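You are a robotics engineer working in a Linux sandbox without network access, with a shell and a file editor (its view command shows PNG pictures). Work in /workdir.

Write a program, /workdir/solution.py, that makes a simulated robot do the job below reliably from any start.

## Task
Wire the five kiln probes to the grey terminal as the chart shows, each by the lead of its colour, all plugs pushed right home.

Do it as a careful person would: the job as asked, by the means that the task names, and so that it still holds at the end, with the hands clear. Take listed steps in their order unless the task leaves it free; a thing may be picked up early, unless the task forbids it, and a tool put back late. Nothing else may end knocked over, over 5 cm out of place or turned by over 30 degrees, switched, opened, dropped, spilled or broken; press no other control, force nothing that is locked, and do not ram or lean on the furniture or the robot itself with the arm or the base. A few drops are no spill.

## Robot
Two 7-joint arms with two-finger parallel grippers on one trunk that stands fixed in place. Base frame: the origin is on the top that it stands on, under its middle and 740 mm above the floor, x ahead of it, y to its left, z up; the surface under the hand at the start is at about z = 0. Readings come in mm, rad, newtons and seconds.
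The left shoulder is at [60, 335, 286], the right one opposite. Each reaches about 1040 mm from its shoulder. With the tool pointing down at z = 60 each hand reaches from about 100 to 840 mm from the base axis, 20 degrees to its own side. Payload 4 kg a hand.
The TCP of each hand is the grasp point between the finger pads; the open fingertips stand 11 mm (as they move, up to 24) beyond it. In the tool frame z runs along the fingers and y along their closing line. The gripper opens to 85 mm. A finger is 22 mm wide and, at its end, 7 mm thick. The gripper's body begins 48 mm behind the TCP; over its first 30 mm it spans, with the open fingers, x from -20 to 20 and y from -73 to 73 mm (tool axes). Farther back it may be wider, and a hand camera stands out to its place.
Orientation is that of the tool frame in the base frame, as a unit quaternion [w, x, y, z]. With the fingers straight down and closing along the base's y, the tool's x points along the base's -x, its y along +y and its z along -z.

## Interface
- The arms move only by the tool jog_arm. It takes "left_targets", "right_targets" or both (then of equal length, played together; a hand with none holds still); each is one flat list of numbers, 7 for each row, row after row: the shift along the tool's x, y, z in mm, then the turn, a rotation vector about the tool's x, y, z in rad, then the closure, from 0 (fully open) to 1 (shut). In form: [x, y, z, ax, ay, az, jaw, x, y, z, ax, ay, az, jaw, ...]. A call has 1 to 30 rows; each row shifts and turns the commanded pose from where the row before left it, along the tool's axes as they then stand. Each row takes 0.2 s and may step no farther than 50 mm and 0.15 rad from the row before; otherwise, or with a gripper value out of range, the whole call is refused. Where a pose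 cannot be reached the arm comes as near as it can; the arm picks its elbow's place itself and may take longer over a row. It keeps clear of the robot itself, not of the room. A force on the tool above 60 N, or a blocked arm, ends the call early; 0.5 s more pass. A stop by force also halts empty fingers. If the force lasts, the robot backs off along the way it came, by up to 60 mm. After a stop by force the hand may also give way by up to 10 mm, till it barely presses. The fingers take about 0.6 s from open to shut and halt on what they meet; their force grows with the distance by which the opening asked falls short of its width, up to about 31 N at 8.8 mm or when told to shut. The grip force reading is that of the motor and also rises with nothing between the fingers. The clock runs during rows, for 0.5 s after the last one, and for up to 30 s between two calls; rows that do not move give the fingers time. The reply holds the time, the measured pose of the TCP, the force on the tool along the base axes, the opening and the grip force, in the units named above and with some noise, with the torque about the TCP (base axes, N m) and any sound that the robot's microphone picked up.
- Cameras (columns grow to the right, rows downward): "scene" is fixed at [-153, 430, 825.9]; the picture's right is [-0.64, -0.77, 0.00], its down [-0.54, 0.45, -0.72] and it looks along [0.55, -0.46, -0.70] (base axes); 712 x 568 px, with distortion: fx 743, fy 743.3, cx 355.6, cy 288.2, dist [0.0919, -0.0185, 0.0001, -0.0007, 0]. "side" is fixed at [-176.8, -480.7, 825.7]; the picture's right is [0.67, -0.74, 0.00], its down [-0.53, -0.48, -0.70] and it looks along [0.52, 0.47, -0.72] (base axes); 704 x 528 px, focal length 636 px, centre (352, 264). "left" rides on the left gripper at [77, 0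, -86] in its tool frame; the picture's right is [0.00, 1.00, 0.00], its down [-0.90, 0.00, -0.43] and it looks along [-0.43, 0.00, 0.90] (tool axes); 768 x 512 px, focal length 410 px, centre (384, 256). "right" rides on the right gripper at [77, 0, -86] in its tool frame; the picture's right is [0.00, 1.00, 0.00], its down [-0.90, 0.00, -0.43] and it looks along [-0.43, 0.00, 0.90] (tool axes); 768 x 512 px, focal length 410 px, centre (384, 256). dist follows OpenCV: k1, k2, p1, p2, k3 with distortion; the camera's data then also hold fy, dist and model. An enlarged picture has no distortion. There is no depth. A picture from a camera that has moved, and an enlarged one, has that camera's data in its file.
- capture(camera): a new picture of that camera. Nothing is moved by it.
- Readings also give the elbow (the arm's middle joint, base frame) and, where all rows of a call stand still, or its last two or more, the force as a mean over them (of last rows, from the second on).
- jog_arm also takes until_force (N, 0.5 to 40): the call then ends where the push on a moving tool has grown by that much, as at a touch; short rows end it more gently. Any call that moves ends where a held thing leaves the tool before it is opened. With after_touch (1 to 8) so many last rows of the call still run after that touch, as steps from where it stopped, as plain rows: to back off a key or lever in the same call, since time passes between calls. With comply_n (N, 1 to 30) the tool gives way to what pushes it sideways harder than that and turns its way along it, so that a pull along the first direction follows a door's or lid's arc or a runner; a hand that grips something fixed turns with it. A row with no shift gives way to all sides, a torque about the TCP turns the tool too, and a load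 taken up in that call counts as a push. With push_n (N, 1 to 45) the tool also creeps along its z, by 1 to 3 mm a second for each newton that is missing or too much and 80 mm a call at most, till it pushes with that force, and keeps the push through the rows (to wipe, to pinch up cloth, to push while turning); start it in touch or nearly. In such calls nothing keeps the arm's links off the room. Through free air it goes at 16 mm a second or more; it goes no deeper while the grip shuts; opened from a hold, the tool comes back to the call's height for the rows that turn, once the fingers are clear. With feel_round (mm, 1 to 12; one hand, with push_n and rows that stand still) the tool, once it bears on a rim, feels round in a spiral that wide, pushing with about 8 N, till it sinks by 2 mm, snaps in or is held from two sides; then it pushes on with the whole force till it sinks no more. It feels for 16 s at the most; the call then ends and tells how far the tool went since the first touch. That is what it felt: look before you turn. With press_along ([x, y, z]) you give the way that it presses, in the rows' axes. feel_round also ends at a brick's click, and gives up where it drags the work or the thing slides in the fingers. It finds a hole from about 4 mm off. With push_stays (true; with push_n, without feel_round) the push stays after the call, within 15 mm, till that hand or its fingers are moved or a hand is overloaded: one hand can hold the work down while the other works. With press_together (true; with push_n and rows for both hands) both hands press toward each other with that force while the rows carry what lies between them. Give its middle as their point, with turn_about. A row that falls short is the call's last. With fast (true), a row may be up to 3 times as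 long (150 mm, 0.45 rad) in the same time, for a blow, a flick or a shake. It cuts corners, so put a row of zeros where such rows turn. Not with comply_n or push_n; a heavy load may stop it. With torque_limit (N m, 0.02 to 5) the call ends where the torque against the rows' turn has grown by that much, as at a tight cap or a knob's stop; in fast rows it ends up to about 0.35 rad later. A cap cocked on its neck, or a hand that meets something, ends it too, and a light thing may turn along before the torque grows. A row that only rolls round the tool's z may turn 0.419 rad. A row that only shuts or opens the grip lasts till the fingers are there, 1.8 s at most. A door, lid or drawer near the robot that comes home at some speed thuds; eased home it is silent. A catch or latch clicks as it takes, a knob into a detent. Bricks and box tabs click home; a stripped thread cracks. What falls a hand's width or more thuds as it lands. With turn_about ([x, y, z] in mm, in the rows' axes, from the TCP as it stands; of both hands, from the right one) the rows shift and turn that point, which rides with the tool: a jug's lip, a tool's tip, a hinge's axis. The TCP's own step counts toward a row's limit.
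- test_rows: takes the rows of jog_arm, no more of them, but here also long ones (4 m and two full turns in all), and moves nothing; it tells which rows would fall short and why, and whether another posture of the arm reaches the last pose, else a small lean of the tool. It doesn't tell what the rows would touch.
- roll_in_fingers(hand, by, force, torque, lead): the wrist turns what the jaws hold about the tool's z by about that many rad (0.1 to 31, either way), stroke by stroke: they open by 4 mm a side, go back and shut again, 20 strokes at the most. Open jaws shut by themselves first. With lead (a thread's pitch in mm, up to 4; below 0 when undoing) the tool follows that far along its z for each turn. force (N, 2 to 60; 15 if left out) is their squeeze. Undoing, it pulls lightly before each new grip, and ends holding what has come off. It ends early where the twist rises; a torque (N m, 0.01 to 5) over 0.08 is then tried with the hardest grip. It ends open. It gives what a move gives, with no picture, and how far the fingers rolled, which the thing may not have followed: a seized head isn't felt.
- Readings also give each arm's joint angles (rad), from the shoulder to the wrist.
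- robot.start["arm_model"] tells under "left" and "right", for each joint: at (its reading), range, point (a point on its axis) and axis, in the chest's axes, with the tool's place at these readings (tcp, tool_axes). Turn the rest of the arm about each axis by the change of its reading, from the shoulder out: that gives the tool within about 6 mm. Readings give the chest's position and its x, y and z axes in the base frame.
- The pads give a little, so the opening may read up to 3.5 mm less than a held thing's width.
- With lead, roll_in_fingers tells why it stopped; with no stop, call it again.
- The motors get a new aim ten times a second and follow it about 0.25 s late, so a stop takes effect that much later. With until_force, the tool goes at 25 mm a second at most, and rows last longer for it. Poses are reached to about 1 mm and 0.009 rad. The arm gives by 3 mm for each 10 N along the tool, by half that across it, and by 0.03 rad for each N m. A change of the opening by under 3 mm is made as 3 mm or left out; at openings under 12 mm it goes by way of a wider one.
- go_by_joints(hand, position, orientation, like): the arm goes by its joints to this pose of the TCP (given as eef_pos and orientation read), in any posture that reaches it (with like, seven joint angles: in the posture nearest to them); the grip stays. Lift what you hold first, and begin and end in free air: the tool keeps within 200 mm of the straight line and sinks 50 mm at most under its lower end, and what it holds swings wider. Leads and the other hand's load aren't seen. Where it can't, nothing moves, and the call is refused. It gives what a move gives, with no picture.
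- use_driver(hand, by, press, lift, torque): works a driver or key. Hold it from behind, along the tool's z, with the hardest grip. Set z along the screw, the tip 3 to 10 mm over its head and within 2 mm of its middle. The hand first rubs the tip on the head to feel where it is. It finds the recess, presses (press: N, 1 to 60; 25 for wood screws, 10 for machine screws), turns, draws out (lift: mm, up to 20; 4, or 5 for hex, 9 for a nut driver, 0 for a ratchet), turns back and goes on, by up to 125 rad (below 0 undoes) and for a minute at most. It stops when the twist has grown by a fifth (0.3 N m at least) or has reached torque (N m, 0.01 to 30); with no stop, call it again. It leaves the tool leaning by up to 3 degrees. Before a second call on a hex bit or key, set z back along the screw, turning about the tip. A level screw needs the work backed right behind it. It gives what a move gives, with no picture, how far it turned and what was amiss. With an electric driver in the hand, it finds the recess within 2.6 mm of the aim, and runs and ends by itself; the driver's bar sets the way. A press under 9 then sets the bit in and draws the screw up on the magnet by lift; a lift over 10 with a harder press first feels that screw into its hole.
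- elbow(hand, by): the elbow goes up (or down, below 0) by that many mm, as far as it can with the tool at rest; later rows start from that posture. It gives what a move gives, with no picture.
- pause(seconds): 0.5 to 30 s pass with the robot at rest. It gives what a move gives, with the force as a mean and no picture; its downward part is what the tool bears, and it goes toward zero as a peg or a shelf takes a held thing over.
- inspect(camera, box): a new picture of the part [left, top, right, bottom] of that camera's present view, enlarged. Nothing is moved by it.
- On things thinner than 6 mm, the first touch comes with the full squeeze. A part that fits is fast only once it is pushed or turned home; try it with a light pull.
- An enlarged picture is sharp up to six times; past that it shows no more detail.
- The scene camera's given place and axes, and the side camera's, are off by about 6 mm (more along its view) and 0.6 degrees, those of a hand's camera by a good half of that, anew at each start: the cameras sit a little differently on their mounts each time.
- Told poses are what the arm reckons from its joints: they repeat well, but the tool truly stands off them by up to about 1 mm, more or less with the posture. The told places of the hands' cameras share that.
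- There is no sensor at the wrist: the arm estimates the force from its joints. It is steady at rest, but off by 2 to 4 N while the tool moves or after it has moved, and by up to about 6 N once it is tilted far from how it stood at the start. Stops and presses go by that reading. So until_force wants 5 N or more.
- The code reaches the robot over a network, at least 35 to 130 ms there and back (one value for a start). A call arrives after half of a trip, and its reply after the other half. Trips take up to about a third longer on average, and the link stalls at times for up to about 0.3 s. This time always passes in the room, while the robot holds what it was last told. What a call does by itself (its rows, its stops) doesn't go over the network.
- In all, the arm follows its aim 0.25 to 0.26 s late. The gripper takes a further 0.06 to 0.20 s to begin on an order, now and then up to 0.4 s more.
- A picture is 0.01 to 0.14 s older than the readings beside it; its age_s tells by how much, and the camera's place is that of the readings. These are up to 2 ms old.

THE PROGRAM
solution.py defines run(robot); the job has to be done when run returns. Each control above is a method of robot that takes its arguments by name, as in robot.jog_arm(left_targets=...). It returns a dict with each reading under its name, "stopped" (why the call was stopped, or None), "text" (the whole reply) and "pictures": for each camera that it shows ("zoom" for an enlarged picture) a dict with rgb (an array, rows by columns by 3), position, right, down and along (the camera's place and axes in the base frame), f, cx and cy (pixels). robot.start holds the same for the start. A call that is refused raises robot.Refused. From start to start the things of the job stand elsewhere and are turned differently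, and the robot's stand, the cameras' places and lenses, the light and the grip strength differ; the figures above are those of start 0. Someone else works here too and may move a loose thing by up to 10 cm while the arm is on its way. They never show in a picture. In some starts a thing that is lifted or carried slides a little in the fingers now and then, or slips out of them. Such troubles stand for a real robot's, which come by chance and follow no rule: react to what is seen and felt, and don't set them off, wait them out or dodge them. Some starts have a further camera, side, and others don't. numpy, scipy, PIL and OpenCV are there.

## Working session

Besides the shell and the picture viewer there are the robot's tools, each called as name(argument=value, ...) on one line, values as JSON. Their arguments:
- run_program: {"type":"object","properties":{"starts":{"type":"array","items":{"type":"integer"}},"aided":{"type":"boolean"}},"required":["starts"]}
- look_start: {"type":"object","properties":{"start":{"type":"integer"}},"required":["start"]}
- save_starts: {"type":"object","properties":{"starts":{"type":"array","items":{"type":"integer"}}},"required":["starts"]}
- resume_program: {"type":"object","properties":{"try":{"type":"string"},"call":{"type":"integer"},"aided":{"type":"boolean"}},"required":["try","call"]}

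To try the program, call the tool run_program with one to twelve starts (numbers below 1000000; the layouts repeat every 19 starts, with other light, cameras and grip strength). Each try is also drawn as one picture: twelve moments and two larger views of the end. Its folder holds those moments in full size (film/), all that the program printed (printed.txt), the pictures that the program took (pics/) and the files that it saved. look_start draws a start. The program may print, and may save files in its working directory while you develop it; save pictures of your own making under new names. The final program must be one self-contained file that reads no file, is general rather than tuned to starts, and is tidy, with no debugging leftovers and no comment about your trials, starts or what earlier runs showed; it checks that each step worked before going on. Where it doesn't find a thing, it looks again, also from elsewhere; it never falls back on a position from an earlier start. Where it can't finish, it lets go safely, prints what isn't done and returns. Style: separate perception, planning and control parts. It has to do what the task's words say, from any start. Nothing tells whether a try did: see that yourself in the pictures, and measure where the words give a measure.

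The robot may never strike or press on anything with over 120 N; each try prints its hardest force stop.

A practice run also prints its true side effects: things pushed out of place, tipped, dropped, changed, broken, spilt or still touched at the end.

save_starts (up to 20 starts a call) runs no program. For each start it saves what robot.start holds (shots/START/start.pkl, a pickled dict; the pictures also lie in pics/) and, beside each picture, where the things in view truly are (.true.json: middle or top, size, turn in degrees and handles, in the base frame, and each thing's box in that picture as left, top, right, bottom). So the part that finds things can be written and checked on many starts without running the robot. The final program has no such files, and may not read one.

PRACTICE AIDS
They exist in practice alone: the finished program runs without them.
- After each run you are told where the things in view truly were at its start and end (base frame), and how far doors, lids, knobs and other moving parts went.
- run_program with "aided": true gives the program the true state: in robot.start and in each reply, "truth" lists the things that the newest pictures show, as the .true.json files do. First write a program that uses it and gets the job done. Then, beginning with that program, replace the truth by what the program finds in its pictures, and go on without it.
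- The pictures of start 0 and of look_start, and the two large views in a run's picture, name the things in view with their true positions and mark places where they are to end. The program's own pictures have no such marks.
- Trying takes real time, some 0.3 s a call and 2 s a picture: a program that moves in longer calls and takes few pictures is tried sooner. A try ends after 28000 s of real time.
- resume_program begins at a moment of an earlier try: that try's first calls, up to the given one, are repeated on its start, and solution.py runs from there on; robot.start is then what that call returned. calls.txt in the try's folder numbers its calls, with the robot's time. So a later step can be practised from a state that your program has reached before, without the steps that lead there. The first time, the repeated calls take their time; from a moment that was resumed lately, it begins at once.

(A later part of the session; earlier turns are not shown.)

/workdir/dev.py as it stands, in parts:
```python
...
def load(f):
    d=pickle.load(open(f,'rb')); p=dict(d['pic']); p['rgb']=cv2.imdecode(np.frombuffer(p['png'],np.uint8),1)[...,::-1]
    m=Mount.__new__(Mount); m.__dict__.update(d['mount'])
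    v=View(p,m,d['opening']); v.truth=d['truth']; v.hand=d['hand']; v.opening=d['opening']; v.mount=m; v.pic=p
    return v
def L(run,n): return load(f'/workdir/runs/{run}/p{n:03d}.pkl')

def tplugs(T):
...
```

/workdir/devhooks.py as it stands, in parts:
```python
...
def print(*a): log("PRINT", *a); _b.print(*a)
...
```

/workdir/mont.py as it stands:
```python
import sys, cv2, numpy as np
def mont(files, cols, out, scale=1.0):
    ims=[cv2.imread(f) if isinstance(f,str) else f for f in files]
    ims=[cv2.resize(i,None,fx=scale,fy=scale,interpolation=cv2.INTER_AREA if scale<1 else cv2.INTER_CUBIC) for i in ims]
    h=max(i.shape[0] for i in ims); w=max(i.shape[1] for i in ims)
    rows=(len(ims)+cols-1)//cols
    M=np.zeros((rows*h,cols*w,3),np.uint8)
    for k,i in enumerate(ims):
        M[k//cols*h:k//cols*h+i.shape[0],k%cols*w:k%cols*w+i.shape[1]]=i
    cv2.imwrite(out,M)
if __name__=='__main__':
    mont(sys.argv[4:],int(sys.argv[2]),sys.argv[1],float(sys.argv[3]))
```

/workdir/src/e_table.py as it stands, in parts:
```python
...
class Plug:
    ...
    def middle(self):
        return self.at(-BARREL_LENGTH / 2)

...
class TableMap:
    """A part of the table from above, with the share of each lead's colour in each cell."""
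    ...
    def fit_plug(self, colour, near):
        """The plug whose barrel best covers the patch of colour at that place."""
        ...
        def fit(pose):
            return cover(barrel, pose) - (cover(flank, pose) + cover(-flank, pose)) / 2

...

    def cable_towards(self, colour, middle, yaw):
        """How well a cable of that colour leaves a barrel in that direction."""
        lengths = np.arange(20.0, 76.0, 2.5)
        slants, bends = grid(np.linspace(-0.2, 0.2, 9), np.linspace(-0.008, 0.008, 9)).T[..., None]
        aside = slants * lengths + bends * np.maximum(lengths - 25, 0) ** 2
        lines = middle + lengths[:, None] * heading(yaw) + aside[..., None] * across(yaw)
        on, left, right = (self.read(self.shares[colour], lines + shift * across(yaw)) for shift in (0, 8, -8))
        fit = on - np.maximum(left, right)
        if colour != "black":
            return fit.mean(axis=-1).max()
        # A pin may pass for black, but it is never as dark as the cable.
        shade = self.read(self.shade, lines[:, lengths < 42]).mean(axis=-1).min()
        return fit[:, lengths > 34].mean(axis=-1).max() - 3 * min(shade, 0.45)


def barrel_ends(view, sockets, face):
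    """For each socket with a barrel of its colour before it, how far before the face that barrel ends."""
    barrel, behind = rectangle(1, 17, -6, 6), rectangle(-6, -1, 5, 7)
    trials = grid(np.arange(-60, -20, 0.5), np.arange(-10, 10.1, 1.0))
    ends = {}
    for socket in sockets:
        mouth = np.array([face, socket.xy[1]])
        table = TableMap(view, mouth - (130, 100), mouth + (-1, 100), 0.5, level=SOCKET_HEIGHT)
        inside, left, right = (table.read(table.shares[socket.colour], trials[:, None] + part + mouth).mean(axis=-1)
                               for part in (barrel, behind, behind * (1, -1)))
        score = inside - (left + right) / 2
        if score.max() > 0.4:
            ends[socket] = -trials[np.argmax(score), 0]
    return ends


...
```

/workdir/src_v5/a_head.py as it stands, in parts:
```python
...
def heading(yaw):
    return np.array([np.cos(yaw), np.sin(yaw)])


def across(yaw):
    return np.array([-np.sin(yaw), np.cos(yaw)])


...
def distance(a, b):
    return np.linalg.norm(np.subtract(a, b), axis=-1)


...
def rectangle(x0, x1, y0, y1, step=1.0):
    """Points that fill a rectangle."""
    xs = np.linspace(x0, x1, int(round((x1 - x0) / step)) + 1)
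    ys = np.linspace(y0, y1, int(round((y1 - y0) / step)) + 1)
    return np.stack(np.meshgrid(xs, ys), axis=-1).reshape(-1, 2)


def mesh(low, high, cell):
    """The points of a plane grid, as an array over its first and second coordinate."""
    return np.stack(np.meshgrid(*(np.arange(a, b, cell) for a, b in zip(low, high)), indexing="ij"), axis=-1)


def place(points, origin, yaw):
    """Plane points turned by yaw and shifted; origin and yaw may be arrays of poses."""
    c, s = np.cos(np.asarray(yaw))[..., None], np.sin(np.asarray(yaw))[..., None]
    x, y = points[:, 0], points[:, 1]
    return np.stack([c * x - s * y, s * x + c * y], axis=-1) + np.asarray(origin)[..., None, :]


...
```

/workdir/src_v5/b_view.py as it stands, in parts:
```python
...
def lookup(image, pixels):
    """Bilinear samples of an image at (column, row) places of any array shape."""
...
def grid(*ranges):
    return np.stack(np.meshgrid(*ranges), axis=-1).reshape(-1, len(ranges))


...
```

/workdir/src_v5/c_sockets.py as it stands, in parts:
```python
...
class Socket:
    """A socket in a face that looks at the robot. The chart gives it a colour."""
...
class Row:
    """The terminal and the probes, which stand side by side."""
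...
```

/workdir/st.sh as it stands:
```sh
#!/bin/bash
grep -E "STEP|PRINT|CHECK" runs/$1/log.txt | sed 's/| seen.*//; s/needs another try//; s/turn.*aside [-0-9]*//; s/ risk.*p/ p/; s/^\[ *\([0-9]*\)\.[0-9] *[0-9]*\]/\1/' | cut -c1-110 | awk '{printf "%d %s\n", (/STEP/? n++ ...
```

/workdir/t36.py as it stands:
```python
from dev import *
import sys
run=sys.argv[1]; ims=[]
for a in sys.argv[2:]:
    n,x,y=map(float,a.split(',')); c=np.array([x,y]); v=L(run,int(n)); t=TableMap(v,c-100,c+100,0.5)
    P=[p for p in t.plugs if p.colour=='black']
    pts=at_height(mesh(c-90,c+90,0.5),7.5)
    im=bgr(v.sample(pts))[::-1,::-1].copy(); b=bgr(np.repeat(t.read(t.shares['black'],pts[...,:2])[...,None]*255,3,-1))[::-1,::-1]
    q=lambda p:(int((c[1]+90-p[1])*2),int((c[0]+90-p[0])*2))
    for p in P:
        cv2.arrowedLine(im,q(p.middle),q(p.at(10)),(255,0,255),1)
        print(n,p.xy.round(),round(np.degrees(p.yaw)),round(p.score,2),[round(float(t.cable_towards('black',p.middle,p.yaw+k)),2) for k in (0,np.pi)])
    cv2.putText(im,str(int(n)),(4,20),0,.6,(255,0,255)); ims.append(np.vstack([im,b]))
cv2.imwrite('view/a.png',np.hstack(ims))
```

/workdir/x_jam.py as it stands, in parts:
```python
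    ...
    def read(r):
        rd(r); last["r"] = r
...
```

View /workdir/view/a.png

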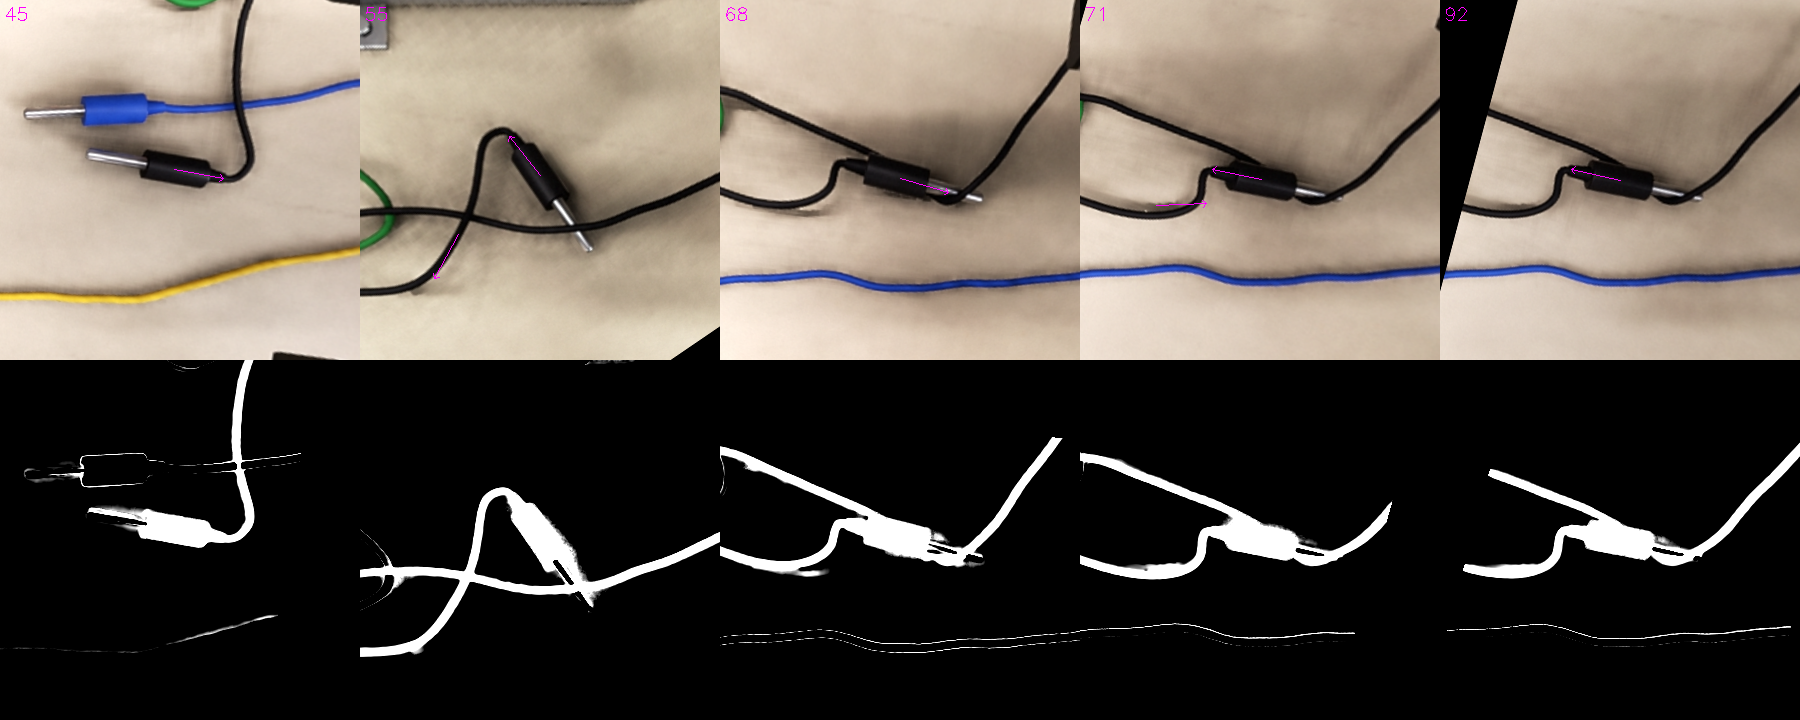

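```bash
cd /workdir && cat > t37.py <<'E'
# cache crops round each fitted plug with the true direction
import re,sys,glob,gc
from dev import *
out=[]
def add(T,p,yaw,tag):
    pts=p.middle+place(mesh((-85,-40),(85.1,40.1),1.0).reshape(-1,2),np.zeros(2),yaw).reshape(171,81,2)
    out.append(dict(tag=tag,colour=p.colour,shade=T.read(T.shade,pts).astype(np.float16),share=T.read(T.shares[p.colour],pts).astype(np.float16),
       cab=[float(T.cable_towards(p.colour,p.middle,yaw+k)) for k in (0,np.pi)]))
for f in sorted(sum((glob.glob(f'runs/{p}*/log.txt') for p in sys.argv[2:]),[])):
    r=f.split('/')[1]; txt=open(f).read()
    m=re.search(r'ROW (\S+) (.*)',txt)
    if not m: continue
    S0=eval(m[2]); mid=(min(s[2] for s in S0)+max(s[2] for s in S0))/2
    ns=[(int(x),False) for x in re.findall(r'STEP.* p(\d+) \|',txt)]
    ns=ns[::2]+[(n-1,False) for n,_ in ns[1::2]]+[(n+1,True) for n,_ in ns]
    for n,close in ns:
        try: v=L(r,n)
        except Exception: continue
        if not v.truth or close!=(v.tcp[2]<200): continue
        row=Row([Socket(np.array(s[1:]),None,False,s[0]) for s in S0])
        tp=tplugs(v.truth)
        for col,c,d in tp:
            for s in row.sockets:
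                if s.colour==col and c[2]>40 and distance(c[:2],s.xy)<15: s.filled=True
        if close:
            m0=(v.tcp+v.tool[:,2]*(v.tcp[2]-7.5)/-v.tool[2,2])[:2]; T=TableMap(v,m0-100,m0+100,0.5,row.hides)
        else: T=TableMap(v,(30,mid-610),(row.face,mid+610),1.0,row.hides)
        for col,c,d in tp:
            if c[2]>30 or (close and distance(c[:2],m0)>55): continue
            if not close and col!='black' and n%3: continue
            share=T.shares[col]; bulk=cv2.GaussianBlur(share,(0,0),4.5/T.cell)
            peaks=np.argwhere((bulk>0.55)&(bulk==cv2.dilate(bulk,np.ones((int(12/T.cell),)*2))))*T.cell+T.low
            peaks=[q for q in peaks if distance(q,c[:2])<28]
            if not peaks: continue
            p=max((T.fit_plug(col,q) for q in peaks),key=lambda p:p.score)
            al=(c[:2]-p.middle)@heading(p.yaw); si=(c[:2]-p.middle)@across(p.yaw)
            if not(4<abs(al)<17 and abs(si)<7) or p.score<0.15: continue
            add(T,p,p.yaw+(np.pi if al<0 else 0),(r,n,close,p.middle.round().tolist()))
        del T; gc.collect()
if sys.argv[1]=='a':
    for n,x,y,yaw in ((45,208,80,80),(55,370,-90,-142),(68,305,-100,-105),(71,305,-100,-105),(92,305,-100,-105)):
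        c=np.array([x,y],float); v=L('019_start190',n); T=TableMap(v,c-100,c+100,0.5)
        p=min((p for p in T.plugs if p.colour=='black'),key=lambda p:distance(p.middle,c))
        add(T,p,p.yaw+(np.pi if np.cos(p.yaw-np.radians(yaw))<0 else 0),('019',n,True,[x,y]))
pickle.dump(out,open(f'dirs_{sys.argv[1]}.pkl','wb')); print(len(out))
E
(OMP_NUM_THREADS=1 python3 t37.py a 010 012 018 > o_a.txt 2>&1 &) ; OMP_NUM_THREADS=1 timeout 560 python3 t37.py b 013 015 016; cat o_a.txt
```

```text
1230
```

```bash
cd /workdir && sleep 60; cat o_a.txt; cat > t38.py <<'E'
import pickle,numpy as np,cv2
from scipy import ndimage
D=pickle.load(open('dirs_a.pkl','rb'))+pickle.load(open('dirs_b.pkl','rb'))
def sleeve(img,l0,l1,w,c,black):
    # img[along+85, aside+40]; returns for + and - side
    res=[]
    for a in (img,img[::-1,::-1]):
        prof=a[85+l0:85+l1+1].astype(np.float32).mean(0)
        if black: res.append(-min(prof[40+k-w:40+k+w+1].max() for k in range(-c,c+1)))
        else: res.append(max(prof[40+k-w:40+k+w+1].min() for k in range(-c,c+1)))
    return res
for black in (True,False):
  for close in (True,False):
    S=[d for d in D if (d['colour']=='black')==black and d['tag'][2]==close]
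    old=np.array([d['cab'][1]-d['cab'][0] for d in S])
    print('black',black,'close',close,len(S),'old flips',(old<0).sum(),'weak',(old<0.15).sum())
    for l0,l1,w,c in ((18,24,1,2),(18,24,2,2),(18,26,2,2),(17,23,2,2),(19,25,1,1),(19,25,2,1),(18,24,1,0),(18,24,2,0),(20,27,1,2),(20,27,1,1)):
        s=np.array([sleeve(d['shade' if black else 'share'],l0,l1,w,c,black) for d in S]); n=s[:,1]-s[:,0]
        print('  ',(l0,l1,w,c),'alone',(n<0).sum(),np.percentile(n,[1,5,50]).round(2),'mix',[(k,int(((old+k*n)<0).sum()),int(((old+k*n)<0.15).sum())) for k in (0.5,1,2,3)])
E
python3 t38.py
```

```text
1230Traceback (most recent call last):
  File "/workdir/t38.py", line 3, in <module>
    D=pickle.load(open('dirs_a.pkl','rb'))+pickle.load(open('dirs_b.pkl','rb'))
                                                       ~~~~^^^^^^^^^^^^^^^^^^^
FileNotFoundError: [Errno 2] No such file or directory: 'dirs_b.pkl'
```

```bash
cd /workdir && (OMP_NUM_THREADS=1 python3 t37.py c 015 016 > o_c.txt 2>&1 &) ; OMP_NUM_THREADS=1 timeout 575 python3 t37.py b 013; cat o_c.txt
```

```text
590
```

```bash
cd /workdir && sleep 100; cat o_c.txt; ls dirs_*; sed -i "s#^D=.*#import glob; D=sum((pickle.load(open(f,'rb')) for f in sorted(glob.glob('dirs_*.pkl'))),[])#" t38.py; python3 t38.py
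```

```text
dirs_a.pkl
dirs_b.pkl
black True close True 151 old flips 4 weak 4
   (18, 24, 1, 2) alone 0 [0.14 0.19 0.45] mix [(0.5, 3, 3), (1, 3, 3), (2, 1, 1), (3, 0, 1)]
   (18, 24, 2, 2) alone 2 [0.04 0.22 0.78] mix [(0.5, 3, 3), (1, 2, 2), (2, 0, 1), (3, 0, 0)]
   (18, 26, 2, 2) alone 0 [0.11 0.23 0.76] mix [(0.5, 3, 3), (1, 2, 2), (2, 1, 1), (3, 0, 1)]
   (17, 23, 2, 2) alone 1 [0.07 0.16 0.77] mix [(0.5, 3, 3), (1, 2, 3), (2, 1, 2), (3, 0, 0)]
   (19, 25, 1, 1) alone 0 [0.17 0.25 0.84] mix [(0.5, 3, 3), (1, 2, 2), (2, 0, 1), (3, 0, 0)]
   (19, 25, 2, 1) alone 1 [0.11 0.32 1.11] mix [(0.5, 1, 1), (1, 1, 1), (2, 0, 1), (3, 0, 0)]
   (18, 24, 1, 0) alone 0 [0.21 0.28 1.06] mix [(0.5, 1, 2), (1, 1, 1), (2, 0, 0), (3, 0, 0)]
   (18, 24, 2, 0) alone 2 [0.02 0.37 1.1 ] mix [(0.5, 0, 2), (1, 0, 0), (2, 0, 0), (3, 0, 0)]
   (20, 27, 1, 2) alone 0 [0.15 0.21 0.47] mix [(0.5, 3, 3), (1, 2, 3), (2, 1, 1), (3, 1, 1)]
   (20, 27, 1, 1) alone 0 [0.16 0.24 0.8 ] mix [(0.5, 3, 3), (1, 1, 2), (2, 0, 1), (3, 0, 0)]
black True close False 357 old flips 2 weak 3
   (18, 24, 1, 2) alone 3 [0.03 0.13 0.4 ] mix [(0.5, 2, 3), (1, 2, 2), (2, 2, 2), (3, 2, 2)]
   (18, 24, 2, 2) alone 8 [-0.06  0.11  0.52] mix [(0.5, 2, 3), (1, 2, 2), (2, 2, 2), (3, 2, 2)]
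   (18, 26, 2, 2) alone 9 [-0.06  0.09  0.49] mix [(0.5, 2, 3), (1, 2, 3), (2, 2, 2), (3, 2, 2)]
   (17, 23, 2, 2) alone 8 [-0.11  0.11  0.5 ] mix [(0.5, 2, 3), (1, 2, 2), (2, 2, 2), (3, 2, 3)]
   (19, 25, 1, 1) alone 1 [0.04 0.17 0.6 ] mix [(0.5, 2, 3), (1, 2, 2), (2, 1, 2), (3, 1, 2)]
   (19, 25, 2, 1) alone 7 [-0.06  0.12  0.64] mix [(0.5, 2, 3), (1, 1, 2), (2, 1, 1), (3, 1, 1)]
   (18, 24, 1, 0) alone 3 [0.05 0.17 0.74] mix [(0.5, 1, 2), (1, 1, 2), (2, 1, 1), (3, 1, 1)]
   (18, 24, 2, 0) alone 8 [-0.11  0.11  0.64] mix [(0.5, 1, 2), (1, 1, 2), (2, 1, 1), (3, 2, 2)]
   (20, 27, 1, 2) alone 1 [0.04 0.12 0.4 ] mix [(0.5, 2, 3), (1, 2, 2), (2, 2, 2), (3, 1, 2)]
   (20, 27, 1, 1) alone 1 [0.06 0.18 0.56] mix [(0.5, 1, 3), (1, 1, 2), (2, 1, 1), (3, 1, 1)]
black False close True 576 old flips 0 weak 2
   (18, 24, 1, 2) alone 0 [0.51 0.87 1.  ] mix [(0.5, 0, 1), (1, 0, 0), (2, 0, 0), (3, 0, 0)]
   (18, 24, 2, 2) alone 0 [0.3  0.84 0.99] mix [(0.5, 0, 2), (1, 0, 1), (2, 0, 1), (3, 0, 0)]
   (18, 26, 2, 2) alone 0 [0.26 0.71 0.92] mix [(0.5, 0, 2), (1, 0, 1), (2, 0, 0), (3, 0, 0)]
   (17, 23, 2, 2) alone 0 [0.29 0.74 0.93] mix [(0.5, 0, 2), (1, 0, 0), (2, 0, 0), (3, 0, 0)]
   (19, 25, 1, 1) alone 0 [0.36 0.99 1.  ] mix [(0.5, 0, 2), (1, 0, 1), (2, 0, 0), (3, 0, 0)]
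   (19, 25, 2, 1) alone 0 [0.18 0.77 0.99] mix [(0.5, 0, 2), (1, 0, 2), (2, 0, 2), (3, 0, 2)]
   (18, 24, 1, 0) alone 0 [0.34 0.87 1.  ] mix [(0.5, 0, 2), (1, 0, 0), (2, 0, 0), (3, 0, 0)]
   (18, 24, 2, 0) alone 0 [0.06 0.75 0.99] mix [(0.5, 0, 2), (1, 0, 2), (2, 0, 2), (3, 0, 0)]
   (20, 27, 1, 2) alone 0 [0.47 0.94 1.  ] mix [(0.5, 0, 2), (1, 0, 0), (2, 0, 0), (3, 0, 0)]
   (20, 27, 1, 1) alone 0 [0.37 0.94 1.  ] mix [(0.5, 0, 2), (1, 0, 0), (2, 0, 0), (3, 0, 0)]
black False close False 736 old flips 1 weak 4
   (18, 24, 1, 2) alone 2 [0.28 0.65 0.99] mix [(0.5, 1, 1), (1, 1, 1), (2, 1, 1), (3, 1, 1)]
   (18, 24, 2, 2) alone 1 [0.1  0.5  0.84] mix [(0.5, 1, 2), (1, 1, 2), (2, 1, 1), (3, 1, 1)]
   (18, 26, 2, 2) alone 1 [0.09 0.41 0.76] mix [(0.5, 1, 2), (1, 1, 2), (2, 1, 1), (3, 1, 1)]
   (17, 23, 2, 2) alone 1 [0.15 0.49 0.84] mix [(0.5, 1, 2), (1, 1, 1), (2, 1, 1), (3, 1, 1)]
   (19, 25, 1, 1) alone 1 [0.17 0.75 0.99] mix [(0.5, 1, 2), (1, 1, 2), (2, 1, 2), (3, 1, 2)]
   (19, 25, 2, 1) alone 1 [0.02 0.4  0.8 ] mix [(0.5, 1, 2), (1, 1, 2), (2, 1, 2), (3, 1, 2)]
   (18, 24, 1, 0) alone 1 [0.08 0.58 0.98] mix [(0.5, 1, 2), (1, 1, 2), (2, 1, 2), (3, 1, 2)]
   (18, 24, 2, 0) alone 1 [0.01 0.25 0.81] mix [(0.5, 1, 3), (1, 1, 2), (2, 1, 2), (3, 1, 2)]
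   (20, 27, 1, 2) alone 1 [0.21 0.72 0.96] mix [(0.5, 1, 2), (1, 1, 2), (2, 1, 2), (3, 1, 1)]
   (20, 27, 1, 1) alone 1 [0.16 0.7  0.95] mix [(0.5, 1, 2), (1, 1, 2), (2, 1, 2), (3, 1, 2)]
```

```bash
cd /workdir && sleep 30; cat o_c.txt; cat > t39.py <<'E'
from dev import *
D=sum((pickle.load(open(f,'rb')) for f in sorted(glob.glob('dirs_*.pkl'))),[])
def feats(d):
    res=[]
    for sgn in (1,-1):
        rd=lambda k,P: lookup(d[k].astype(np.float32),(sgn*P+(85,40))[...,::-1])
        lengths=np.arange(20.,76.,2.5); slants,bends=grid(np.linspace(-.2,.2,9),np.linspace(-.008,.008,9)).T[...,None]
        aside=slants*lengths+bends*np.maximum(lengths-25,0)**2
        lines=np.stack([lengths+0*aside,aside],-1)
        on,l,r=(rd('share',lines+(0,s)) for s in (0,8,-8)); fit=on-np.maximum(l,r)
        shade=rd('shade',lines[:,lengths<42]).mean(-1).min()
        prof=rd('shade',mesh((19,-2),(26,3),1.0)).mean(0)
        streak=ndimage.maximum_filter1d(prof,3)[1:-1].min()
        res.append([fit[:,lengths>34].mean(-1).max(),-min(shade,.45),-streak,-prof[1:4].mean(),-prof[1:4].max(),fit.mean(-1).max(),rd('share',mesh((19,-2),(26,3),1.0)).mean()])
    return np.subtract(res[1],res[0])
for close in (True,False):
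    S=[d for d in D if d['colour']=='black' and d['tag'][2]==close]; F=np.array([feats(d) for d in S]); print(close,len(S))
    for w in ((1,3,0,0,0),(1,3,3,0,0),(1,0,2,0,0),(1,0,3,0,0),(1,0,5,0,0),(1,0,0,3,0),(1,0,0,5,0),(1,0,0,0,2),(1,0,0,0,3),(1,0,0,0,5),(0,0,1,0,0),(0,0,0,1,0),(0,0,0,0,1)):
        x=F[:,:5]@np.array(w); print('  ',w,(x<0).sum(),(x<.15).sum(),(x<.3).sum(),np.sort(x)[:4].round(2))
    x=F[:,:5]@np.array((1,0,0,0,3)); print([S[k]['tag'] for k in np.argsort(x)[:3]])
    S=[d for d in D if d['colour']!='black' and d['tag'][2]==close]; F=np.array([feats(d) for d in S]); print(close,len(S))
    for w in ((1,0),(1,1),(1,2),(0,1)):
        x=F[:,5:]@np.array(w); print('  ',w,(x<0).sum(),(x<.15).sum(),(x<.3).sum(),np.sort(x)[:4].round(2))
E
python3 t39.py
```

```text
True 151
   (1, 3, 0, 0, 0) 4 4 4 [-0.7  -0.41 -0.39 -0.03]
   (1, 3, 3, 0, 0) 0 0 0 [0.42 0.92 1.29 1.62]
   (1, 0, 2, 0, 0) 0 0 0 [0.63 0.85 0.9  1.  ]
   (1, 0, 3, 0, 0) 0 0 0 [1.   1.12 1.2  1.21]
   (1, 0, 5, 0, 0) 0 0 0 [1.56 1.58 1.61 1.61]
   (1, 0, 0, 3, 0) 0 0 0 [0.89 1.22 1.25 1.29]
   (1, 0, 0, 5, 0) 0 0 0 [1.57 1.71 1.73 1.87]
   (1, 0, 0, 0, 2) 0 0 0 [0.68 0.83 0.9  1.04]
   (1, 0, 0, 0, 3) 0 0 0 [1.07 1.23 1.38 1.4 ]
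   (1, 0, 0, 0, 5) 0 0 0 [1.78 1.86 1.86 1.91]
   (0, 0, 1, 0, 0) 0 0 15 [0.17 0.17 0.18 0.2 ]
   (0, 0, 0, 1, 0) 0 0 9 [0.2  0.21 0.22 0.23]
   (0, 0, 0, 0, 1) 0 0 7 [0.2  0.22 0.24 0.24]
[('019', 55, True, [370, -90]), ('013_start56', 83, True, [252.0, -101.0]), ('013_start63', 43, True, [308.0, -185.0])]
True 576
   (1, 0) 0 2 10 [0.02 0.02 0.16 0.17]
   (1, 1) 0 2 2 [0.13 0.15 0.52 0.81]
   (1, 2) 0 0 2 [0.23 0.28 0.84 0.91]
   (0, 1) 0 3 3 [0.1  0.1  0.13 0.32]
False 357
   (1, 3, 0, 0, 0) 2 3 3 [-1.41 -0.09  0.02  0.34]
   (1, 3, 3, 0, 0) 1 2 2 [-2.62  0.14  0.58  0.76]
   (1, 0, 2, 0, 0) 1 3 3 [-1.74  0.05  0.09  0.32]
   (1, 0, 3, 0, 0) 1 1 3 [-2.14  0.17  0.3   0.38]
   (1, 0, 5, 0, 0) 1 1 1 [-2.95  0.32  0.49  0.66]
   (1, 0, 0, 3, 0) 1 1 2 [-1.77  0.27  0.43  0.5 ]
   (1, 0, 0, 5, 0) 1 1 1 [-2.33  0.5   0.66  0.69]
   (1, 0, 0, 0, 2) 1 1 3 [-1.74  0.18  0.3   0.46]
   (1, 0, 0, 0, 3) 1 1 2 [-2.14  0.18  0.5   0.73]
   (1, 0, 0, 0, 5) 2 2 2 [-2.95 -0.06  0.88  0.97]
   (0, 0, 1, 0, 0) 1 15 50 [-0.4   0.01  0.02  0.04]
   (0, 0, 0, 1, 0) 1 17 47 [-0.28  0.02  0.06  0.07]
   (0, 0, 0, 0, 1) 3 14 38 [-0.4  -0.12 -0.    0.02]
[('010_start23', 76, False, [406.0, 225.0]), ('013_start63', 27, False, [315.0, 317.0]), ('013_start56', 47, False, [293.0, -158.0])]
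False 736
   (1, 0) 1 4 8 [-0.88  0.04  0.1   0.15]
   (1, 1) 1 2 2 [-1.86  0.14  0.46  0.47]
   (1, 2) 1 1 2 [-2.84  0.23  0.47  0.52]
   (0, 1) 1 6 12 [-0.98  0.    0.    0.  ]
```

```bash
cd /workdir && rm -rf src_v6 && cp -r src src_v6 && python3 - <<'E'
p='src/e_table.py'; s=open(p).read()
old=s[s.index('    def cable_towards'):s.index('def barrel_ends')]
new='''    def cable_towards(self, colour, middle, yaw):
        """How well a sleeve and a cable of that colour leave a barrel in that direction."""
        sleeve = place(rectangle(19, 25, -1, 1), middle, yaw)
        lengths = np.arange(20.0, 76.0, 2.5)
        slants, bends = grid(np.linspace(-0.2, 0.2, 9), np.linspace(-0.008, 0.008, 9)).T[..., None]
        aside = slants * lengths + bends * np.maximum(lengths - 25, 0) ** 2
        lines = middle + lengths[:, None] * heading(yaw) + aside[..., None] * across(yaw)
        on, left, right = (self.read(self.shares[colour], lines + shift * across(yaw)) for shift in (0, 8, -8))
        fit = on - np.maximum(left, right)
        if colour != "black":
            return fit.mean(axis=-1).max() + self.read(self.shares[colour], sleeve).mean()
        # A pin may pass for black, but it is never as dark as the sleeve.
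        return fit[:, lengths > 34].mean(axis=-1).max() - 3 * self.read(self.shade, sleeve).mean()


'''
open(p,'w').write(s.replace(old,new))
E
python3 t36.py 019_start190 45,208,80 55,370,-90 68,305,-100 71,305,-100 92,305,-100
(OMP_NUM_THREADS=1 python3 t24.py src_v6 010 012 018 > o_v6.txt 2>&1 &) ; OMP_NUM_THREADS=1 timeout 570 python3 t24.py src 010 012 018; cat o_v6.txt
```

```text
45.0 [216.  98.] 80 0.94 [-2.76, -0.52]
55.0 [ 361. -100.] -142 0.92 [-1.16, -0.28]
68.0 [ 302. -115.] -106 0.81 [-2.58, 0.43]
71.0 [ 302. -115.] -102 0.72 [-2.02, -0.0]
71.0 [293. -63.] -88 0.45 [-1.68, -0.57]
92.0 [ 302. -115.] -102 0.73 [-2.63, -0.16]
[(('black', False, 'flip'), 1), (('black', False, 'ghost'), 33), (('black', False, 'ok'), 275), (('black', False, 'weak'), 16), (('black', True, 'ghost'), 2), (('black', True, 'ok'), 48), (('black', True, 'weak'), 0), (('col', False, 'flip'), 12), (('col', False, 'ghost'), 26), (('col', False, 'ok'), 1909), (('col', False, 'weak'), 107), (('col', True, 'ok'), 205), (('col', True, 'weak'), 1)]
[(('black', False, 'ghost'), 29), (('black', False, 'ok'), 276), (('black', False, 'weak'), 16), (('black', True, 'ghost'), 2), (('black', True, 'ok'), 48), (('black', True, 'weak'), 0), (('col', False, 'flip'), 12), (('col', False, 'ghost'), 26), (('col', False, 'ok'), 1908), (('col', False, 'weak'), 107), (('col', True, 'ok'), 204), (('col', True, 'weak'), 0)]
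```

```bash
cd /workdir && diff ghosts_src_v6.txt ghosts_src.txt | head -60; grep flip ghosts_src.txt
```

```text
0a1
> ghost 010_start0 26 False black [386. -18.] 0.46
16d16
< ghost 010_start31 30 False black [  94. -365.] 0.45
29c29
< ghost 010_start31 71 False black [  94. -365.] 0.54
---
> ghost 010_start31 71 False black [  94. -365.] 0.41
31c31,32
< ghost 010_start31 85 False black [  92. -368.] 0.56
---
> ghost 010_start31 85 False black [271. 166.] 0.43
> ghost 010_start31 85 False black [  92. -368.] 0.37
34c35,37
< ghost 010_start31 104 False black [  95. -363.] 0.50
---
> ghost 010_start31 97 False black [271. 165.] 0.39
> ghost 010_start31 104 False black [271. 161.] 0.45
> ghost 010_start31 104 False black [  95. -363.] 0.35
36,38c39,41
< ghost 010_start31 128 False black [266. 157.] 0.45
< ghost 010_start31 138 False black [  93. -366.] 0.54
< ghost 010_start31 115 True black [277. 154.] 0.36
---
> flip 010_start31 114 False black [313. 154.] 0.38
> ghost 010_start31 128 False black [266. 157.] 0.39
> ghost 010_start31 115 True black [277. 154.] 0.47
45c48,50
< ghost 012_start53 19 True black [299. -70.] 0.56
---
> ghost 012_start51 17 False black [ 346. -186.] 0.38
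> ghost 012_start53 18 False black [304. -57.] 0.43
> ghost 012_start53 19 True black [299. -70.] 0.57
59,60c64,65
< ghost 018_start27 70 False black [149.  -8.] 0.44
< ghost 018_start27 140 False black [139.  -2.] 0.37
---
> ghost 018_start27 70 False black [149.  -8.] 0.38
> ghost 018_start27 140 False black [139.  -2.] 0.43
flip 010_start31 11 False red [233. 203.] 0.97
flip 010_start31 11 False blue [130. 279.] 0.62
flip 010_start31 17 False red [230. 283.] 0.60
flip 010_start31 17 False blue [130. 279.] 0.95
flip 010_start31 23 False blue [130. 278.] 0.63
flip 010_start31 30 False blue [131. 276.] 0.60
flip 010_start31 37 False red [128.  84.] 0.96
flip 010_start31 45 False blue [130. 278.] 0.89
flip 010_start31 52 False blue [130. 278.] 0.88
flip 010_start31 58 False blue [129. 278.] 0.69
flip 010_start31 65 False blue [130. 278.] 0.82
flip 010_start31 71 False blue [130. 278.] 0.83
flip 010_start31 114 False black [313. 154.] 0.38
```

```bash
cd /workdir && ls runs/019_start190 | grep -v '^p[0-9]' ; python3 - <<'E'
from dev import *
import re
for r in sorted(glob.glob('runs/018_*')+glob.glob('runs/016_*')+glob.glob('runs/013_*')):
    f=sorted(glob.glob(r+'/p*.pkl'))[-2:]
    P={}
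    for g in f:
        for t in pickle.load(open(g,'rb'))['truth'] or []:
            if t['name'].endswith('plug'): P[t['name'],round(t['centre'][1]/10)]=t['centre']
    print(r[5:],[c[0] for c in P.values()])
print([t for t in pickle.load(open(g,'rb'))['truth'] if t['name'].endswith('plug')][0])
E
```

```text
calls.txt
film
film.png
log.txt
pics
printed.txt
solution.py
013_start38 [455.0, 455.0, 455.0, 455.0, 455.0, 455.0, 455.0, 455.0, 455.0, 455.0]
013_start40 [455.0, 455.0, 455.0, 455.0, 455.0, 455.0, 455.0, 455.0, 455.0, 455.0]
013_start41 [405.0, 405.0, 405.0, 405.0, 405.0, 404.0, 405.0, 405.0, 405.0, 405.0]
013_start42 [455.0, 455.0, 182.0, 165.0, 409.0, 455.0, 247.0, 456.0, 187.0, 267.0]
013_start47 [254.0, 345.0, 212.0, 139.0, 334.0, 302.0, 455.0, 455.0, 345.0, 266.0]
013_start50 [355.0, 355.0, 354.0, 354.0, 355.0, 355.0, 355.0, 354.0, 355.0, 355.0]
013_start56 [316.0, 328.0, 188.0, 158.0, 455.0, 455.0, 455.0, 455.0, 249.0, 204.0]
013_start58 [455.0, 455.0, 455.0, 455.0, 455.0, 455.0, 455.0, 455.0, 455.0, 455.0]
013_start63 [455.0, 455.0, 455.0, 455.0, 455.0, 455.0, 455.0, 455.0, 455.0, 455.0]
013_start65 [455.0, 455.0, 455.0, 455.0, 455.0, 455.0, 455.0, 455.0, 455.0, 455.0]
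013_start68 [455.0, 455.0, 189.0, 202.0, 455.0, 266.0, 455.0, 455.0, 261.0, 202.0]
013_start70 [405.0, 405.0, 136.0, 112.0, 259.0, 289.0, 405.0, 405.0, 183.0, 212.0, 218.0, 357.0]
016_start19 [455.0, 455.0, 455.0, 455.0, 455.0, 455.0, 455.0, 455.0, 455.0, 455.0]
016_start21 [454.0, 455.0, 455.0, 305.0, 455.0, 455.0, 455.0, 455.0, 455.0, 455.0]
016_start22 [405.0, 405.0, 405.0, 405.0, 405.0, 405.0, 405.0, 405.0, 405.0, 405.0]
016_start23 [455.0, 455.0, 455.0, 454.0, 420.0, 454.0, 455.0, 455.0, 455.0, 455.0]
016_start27 [455.0, 455.0, 455.0, 455.0, 455.0, 455.0, 455.0, 455.0, 455.0, 455.0]
016_start32 [405.0, 405.0, 405.0, 405.0, 470.0, 404.0, 405.0, 405.0, 405.0, 405.0]
018_start19 [455.0, 455.0, 455.0, 455.0, 455.0, 455.0, 455.0, 455.0, 455.0, 455.0]
018_start21 [455.0, 455.0, 455.0, 455.0, 455.0, 455.0, 455.0, 455.0, 455.0, 455.0]
018_start22 [405.0, 405.0, 405.0, 405.0, 405.0, 405.0, 405.0, 405.0, 405.0, 405.0]
018_start23 [455.0, 455.0, 455.0, 455.0, 455.0, 455.0, 455.0, 455.0, 455.0, 455.0]
018_start27 [455.0, 455.0, 455.0, 455.0, 455.0, 455.0, 454.0, 455.0, 455.0, 455.0]
018_start32 [405.0, 405.0, 405.0, 405.0, 405.0, 405.0, 405.0, 405.0, 405.0, 405.0]
{'name': 'red plug', 'centre': [405.0, 300.0, 50.0], 'size': [15.0, 15.0, 70.0], 'yaw': -89.0, 'tilt': 91, 'foot_top_z': [39.0, 60.0]}
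```

```bash
cd /workdir && grep -n "force\|passed" runs/019_start190/log.txt | grep -v "until_force': \(6\|15\|25\|18\|30\|35\)}" | grep -v "^.*\] *$" | awk '{print}' | grep "force by\|passed\|force " | cut -c1-230 | sed 's/q \[[^]]*\]//' | head -40
```

```text
243:[ 406.3   772] #191   jog l 20 {'until_force': 20} [375.6, 2.5, 123.5] yaw 45.4 pitch 2.0 F [1.4, 10.2, -3.4] op 14.7 25.3  stopped in row 13 (left hand): force 
459:[ 662.0  1226] #343   jog r 7 {'until_force': 20} [301.4, -165.6, 39.4] yaw -98.5 pitch -2.0 F [2.9, 7.7, 0.8] op 5.7 26.1  stopped in row 3 (right hand): force 
462:[ 668.9  1246] #345   jog r 30 {'until_force': 20} [308.4, -167.6, 138.0] yaw -98.5 pitch -2.2 F [8.0, -1.4, -6.1] op 25.2 3.2  stopped in row 14 (right hand): the force on the tool
500:[ 740.1  1413] #377   jog r 30 {'until_force': 20} [439.2, -108.6, 165.0] yaw -0.3 pitch -5.6 F [-0.8, -4.4, -7.3] op 28.8 1.4  stopped in row 17 (right hand): the force on the tool
502:[ 753.3  1445] #379   jog r 30 {'until_force': 20} [392.0, -106.1, 206.4] yaw -179.4 pitch -0.7 F [2.2, 0.6, -10.3] op 28.5 0.6  stopped in row 19 (right hand): the force on the too
504:[ 764.1  1476] #381   jog r 30 {'until_force': 20} [388.0, -104.1, 185.8] yaw -89.8 pitch 0.7 F [0.6, 4.1, -8.5] op 27.9 0.0  stopped in row 16 (right hand): the force on the tool c
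506:[ 773.7  1499] #383   jog r 30 {'until_force': 20} [390.2, -111.0, 171.5] yaw -1.3 pitch -0.7 F [0.9, -2.5, -10.0] op 27.9 0.3  stopped in row 13 (right hand): the force on the tool
508:[ 784.3  1521] #385   jog l 25  [420.0, 200.1, 380.6] yaw 0.1 pitch -22.1 F [0.7, 1.0, -0.5] op 85.2 0.1  stopped in row 12 (right hand): the force on the tool passed 
509:[ 784.3  1521] #385   jog r 25  [397.5, -142.8, 202.9] yaw -109.2 pitch -9.1 F [-0.8, -0.4, 1.9] op 27.9 0.0  stopped in row 12 (right hand): the force on the tool passed 
977:[1627.2  2941] #772   jog r 8 {'until_force': 20} [295.9, -124.8, 128.1] yaw 117.3 pitch -1.3 F [12.6, -4.2, -5.5] op 14.7 25.6  stopped in row 6 (right hand): force 
```

```bash
cd /workdir && cat > t40.py <<'E'
from dev import *
import re,sys
for r in sys.argv[1:]:
    H={}
    for g in sorted(glob.glob(f'runs/{r}/p*.pkl')):
        for t in pickle.load(open(g,'rb'))['truth'] or []:
            c=t['centre']
            if t['name'].endswith('plug') and abs(c[2]-50)<3 and c[0]%50 in (0,1,2,3,4,5,6) and c[0]>345:
                h=H.setdefault((t['name'][:-5],round(c[1]/5)*5),[]); v=(int(c[0]),t['tilt'],int(t['yaw']))
                if not h or h[-1][1][0]!=v[0]: h.append((int(g[-7:-4]),v))
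    print(r)
    for k,h in H.items():
        if any(v[0]%50!=5 for _,v in h): print('  ',k,h)
E
python3 t40.py 013_start41 013_start50 016_start21 016_start23 016_start32 018_start27 018_start19 018_start21 018_start22 018_start23 018_start32 013_start38 013_start40 013_start58 013_start63 013_start65
```

```text
013_start41
   ('red', 100) [(32, (352, 91, -90)), (33, (405, 91, -90))]
   ('green', 150) [(66, (354, 90, 88)), (67, (405, 91, 103)), (70, (404, 90, 87))]
   ('yellow', 50) [(89, (352, 90, -92)), (90, (405, 91, -94))]
013_start50
   ('black', -165) [(22, (355, 91, 96)), (77, (354, 90, 90))]
   ('yellow', 50) [(36, (355, 90, -91)), (131, (354, 90, -90))]
   ('yellow', 325) [(67, (355, 91, 90)), (137, (354, 90, 91))]
016_start21
   ('red', 450) [(26, (404, 90, -104)), (244, (406, 91, -90)), (245, (455, 90, -89))]
   ('red', 150) [(37, (406, 90, -91)), (230, (405, 92, -78)), (231, (455, 91, -85)), (258, (454, 90, -90))]
   ('yellow', 100) [(49, (406, 96, 90)), (275, (455, 90, -90))]
   ('green', 300) [(56, (406, 91, 90)), (61, (455, 90, 90))]
   ('blue', 50) [(264, (406, 89, -89)), (265, (455, 90, -90))]
016_start23
   ('green', 100) [(135, (455, 90, -89)), (174, (454, 90, -90))]
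   ('yellow', -100) [(203, (455, 90, -89)), (214, (454, 90, -89))]
016_start32
   ('green', 150) [(111, (405, 91, 91)), (277, (404, 90, 90))]
   ('green', 50) [(144, (354, 80, -93)), (163, (356, 82, -74))]
018_start27
   ('black', -150) [(25, (455, 90, 90)), (238, (454, 90, 89))]
   ('yellow', -55) [(277, (405, 87, -61)), (281, (406, 90, 91))]
018_start19
018_start21
   ('red', 450) [(41, (406, 90, 101)), (45, (403, 91, 91)), (46, (455, 91, 90))]
   ('red', 150) [(49, (406, 90, 90)), (53, (405, 90, 90)), (54, (455, 90, 90))]
   ('yellow', 100) [(57, (406, 90, -86)), (65, (455, 90, -92))]
   ('yellow', 375) [(68, (405, 90, -89)), (75, (403, 81, 152)), (82, (402, 81, 140)), (89, (405, 90, 92)), (90, (455, 91, 88))]
   ('green', 200) [(93, (404, 89, 85)), (100, (406, 86, -83)), (101, (455, 90, -91))]
   ('green', 300) [(107, (406, 90, -90)), (111, (405, 90, -90)), (112, (455, 91, -90))]
018_start22
018_start23
018_start32
   ('yellow', -45) [(121, (356, 90, -90))]
013_start38
   ('blue', -50) [(35, (406, 89, -94)), (36, (455, 90, -88))]
013_start40
   ('red', 450) [(30, (406, 90, -91)), (31, (455, 90, -89))]
013_start58
013_start63
   ('blue', -50) [(67, (404, 91, -88)), (68, (455, 90, -89))]
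013_start65
```

```bash
cd /workdir && for a in "013_start50 073 077" "013_start50 128 131" "013_start50 134 137" "018_start27 234 238" "013_start41 066 070"; do set -- $a; echo "== $a"; sed -n "/PIC p$2/,/PIC p$3/p" runs/$1/log.txt | grep "STEP\|stopped\|PRINT\|snap" | sed 's/q \[[^]]*\]//; s/| seen.*//' | cut -c1-200; done
```

```text
== 013_start50 073 077
[ 819.5  1879] #342   jog l 5 {'until_force': 6} [258.1, 187.9, 30.8] yaw -0.2 pitch -19.9 F [0.6, 1.5, 2.3] op 42.5 0.5  stopped in row 5 (left hand): force  
[ 853.1  1944] STEP right green barrel at [ 242. -165.] yaw -68 turn 0 pitch 0 aside 0 -> [357. 150.] cost -2.54 risk 0.90 p075 
[ 876.3  1992] #361   jog r 11 {'until_force': 20} [259.2, 3.5, 122.6] yaw -36.1 pitch 0.7 F [1.6, -5.8, -2.2] op 14.8 35.9  stopped in row 5 (right hand): force 
[ 876.3  1992] PRINT The green plug needs another try: the hand was held back.
[ 880.5  2005] #362   jog r 7 {'until_force': 20} [195.7, -11.3, 116.3] yaw -37.6 pitch 1.6 F [6.5, -5.4, -2.8] op 15.2 36.0  stopped in row 4 (right hand): force 
== 013_start50 128 131
[1436.2  3062] STEP right red barrel at [218. 180.] yaw 74 turn 180 pitch 0 aside 0 -> None cost 0.91 risk 0.24 p129 
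[1455.8  3154] #608   jog r 6 {'until_force': 20} [191.5, 96.1, 131.4] yaw -106.7 pitch -2.6 F [6.0, 8.2, -3.3] op 14.8 36.1  stopped in row 2 (right hand): force 
[1455.8  3154] PRINT The red plug needs another try: the hand was held back.
[1471.0  3275] #612   jog r 30 {'until_force': 20} [202.4, 94.2, 160.8] yaw -107.2 pitch -0.1 F [7.5, 5.2, -5.8] op 27.5 0.0  stopped in row 18 (right hand): the force on the tool change 
== 013_start50 134 137
[1530.0  3447] STEP right red barrel at [185. 144.] yaw 97 turn 180 pitch 0 aside 0 -> None cost 3.31 risk 0.46 p135 
[1548.6  3569] #643   jog r 5 {'until_force': 20} [194.5, 79.6, 129.0] yaw -87.3 pitch -1.3 F [9.1, 8.2, -4.7] op 14.8 35.5  stopped in row 1 (right hand): force 
[1548.6  3569] PRINT The red plug needs another try: the hand was held back.
[1555.4  3628] #645   jog r 9 {'until_force': 6} [191.9, 81.0, 30.4] yaw -87.0 pitch -0.3 F [1.9, 4.3, 0.6] op 14.8 36.7  stopped in row 9 (right hand): force 
[1563.8  3689] #648   jog r 30 {'until_force': 20} [203.6, 80.0, 155.2] yaw -87.4 pitch -0.1 F [8.9, 5.2, -6.8] op 26.5 0.0  stopped in row 17 (right hand): the force on the tool change 
== 018_start27 234 238
[1433.1  2098] #729   jog r 14 {'until_force': 25} [439.6, -265.1, 69.9] yaw 0.3 pitch -2.3 F [0.6, 1.2, 0.6] op 14.9 41.8  stopped in row 11 (right hand): the force on the tool change ['heard: snap']
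[1434.6  2100] #730   jog r 9 {'until_force': 18} [439.6, -265.2, 69.8] yaw 0.5 pitch -2.4 F [0.0, 0.0, -0.2] op 14.9 41.9  stopped in row 4 (right hand): force 
[1448.5  2116] STEP right green barrel at [ 264. -143.] yaw -92 turn 0 pitch 0 aside 0 -> [458.  48.] cost 1.31 risk 0.20 p236 
[1473.3  2178] #744   jog r 15 {'until_force': 20} [353.3, -15.0, 122.2] yaw -31.0 pitch 1.2 F [5.4, -8.5, -0.5] op 14.5 42.2  stopped in row 10 (right hand): the force on the tool change 
[1477.3  2197] #746   jog r 13 {'until_force': 20} [307.9, -42.4, 124.2] yaw -49.8 pitch 2.7 F [8.0, -7.9, -1.8] op 14.5 42.1  stopped in row 5 (right hand): force 
[1477.3  2197] PRINT The green plug needs another try: the hand was held back.
[1483.7  2220] #748   jog r 9 {'until_force': 6} [310.2, -43.9, 31.7] yaw -50.1 pitch 0.7 F [4.9, -5.3, 2.2] op 14.5 41.6  stopped in row 9 (right hand): force 
== 013_start41 066 070
[ 801.0  1746] #291   jog r 14 {'until_force': 25} [391.9, 150.4, 68.9] yaw 0.0 pitch -1.1 F [-2.1, -0.7, 2.0] op 15.0 33.5  stopped in row 12 (right hand): the force on the tool change ['heard: snap'
[ 803.4  1750] #292   jog r 8 {'until_force': 18} [391.8, 150.1, 68.7] yaw 0.2 pitch -0.8 F [-5.0, 0.3, 1.4] op 15.0 33.8  stopped in row 5 (right hand): force 
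[ 819.8  1766] STEP left green cable at [240. 128.] yaw 5 turn 0 pitch 0 aside 0 -> None cost 6.82 risk 0.00 p068 
[ 829.0  1772] #305   jog l 5 {'until_force': 6} [224.5, 122.9, 24.2] yaw 0.2 pitch -0.2 F [0.1, -1.2, 1.2] op 18.4 0.0  stopped in row 5 (left hand): force  
[ 837.7  1786] #308   jog l 30 {'until_force': 6} [233.5, 98.8, 115.3] yaw 0.8 pitch 0.7 F [10.8, 4.7, -3.7] op 2.4 33.9  stopped in row 7 (left hand): force  
```

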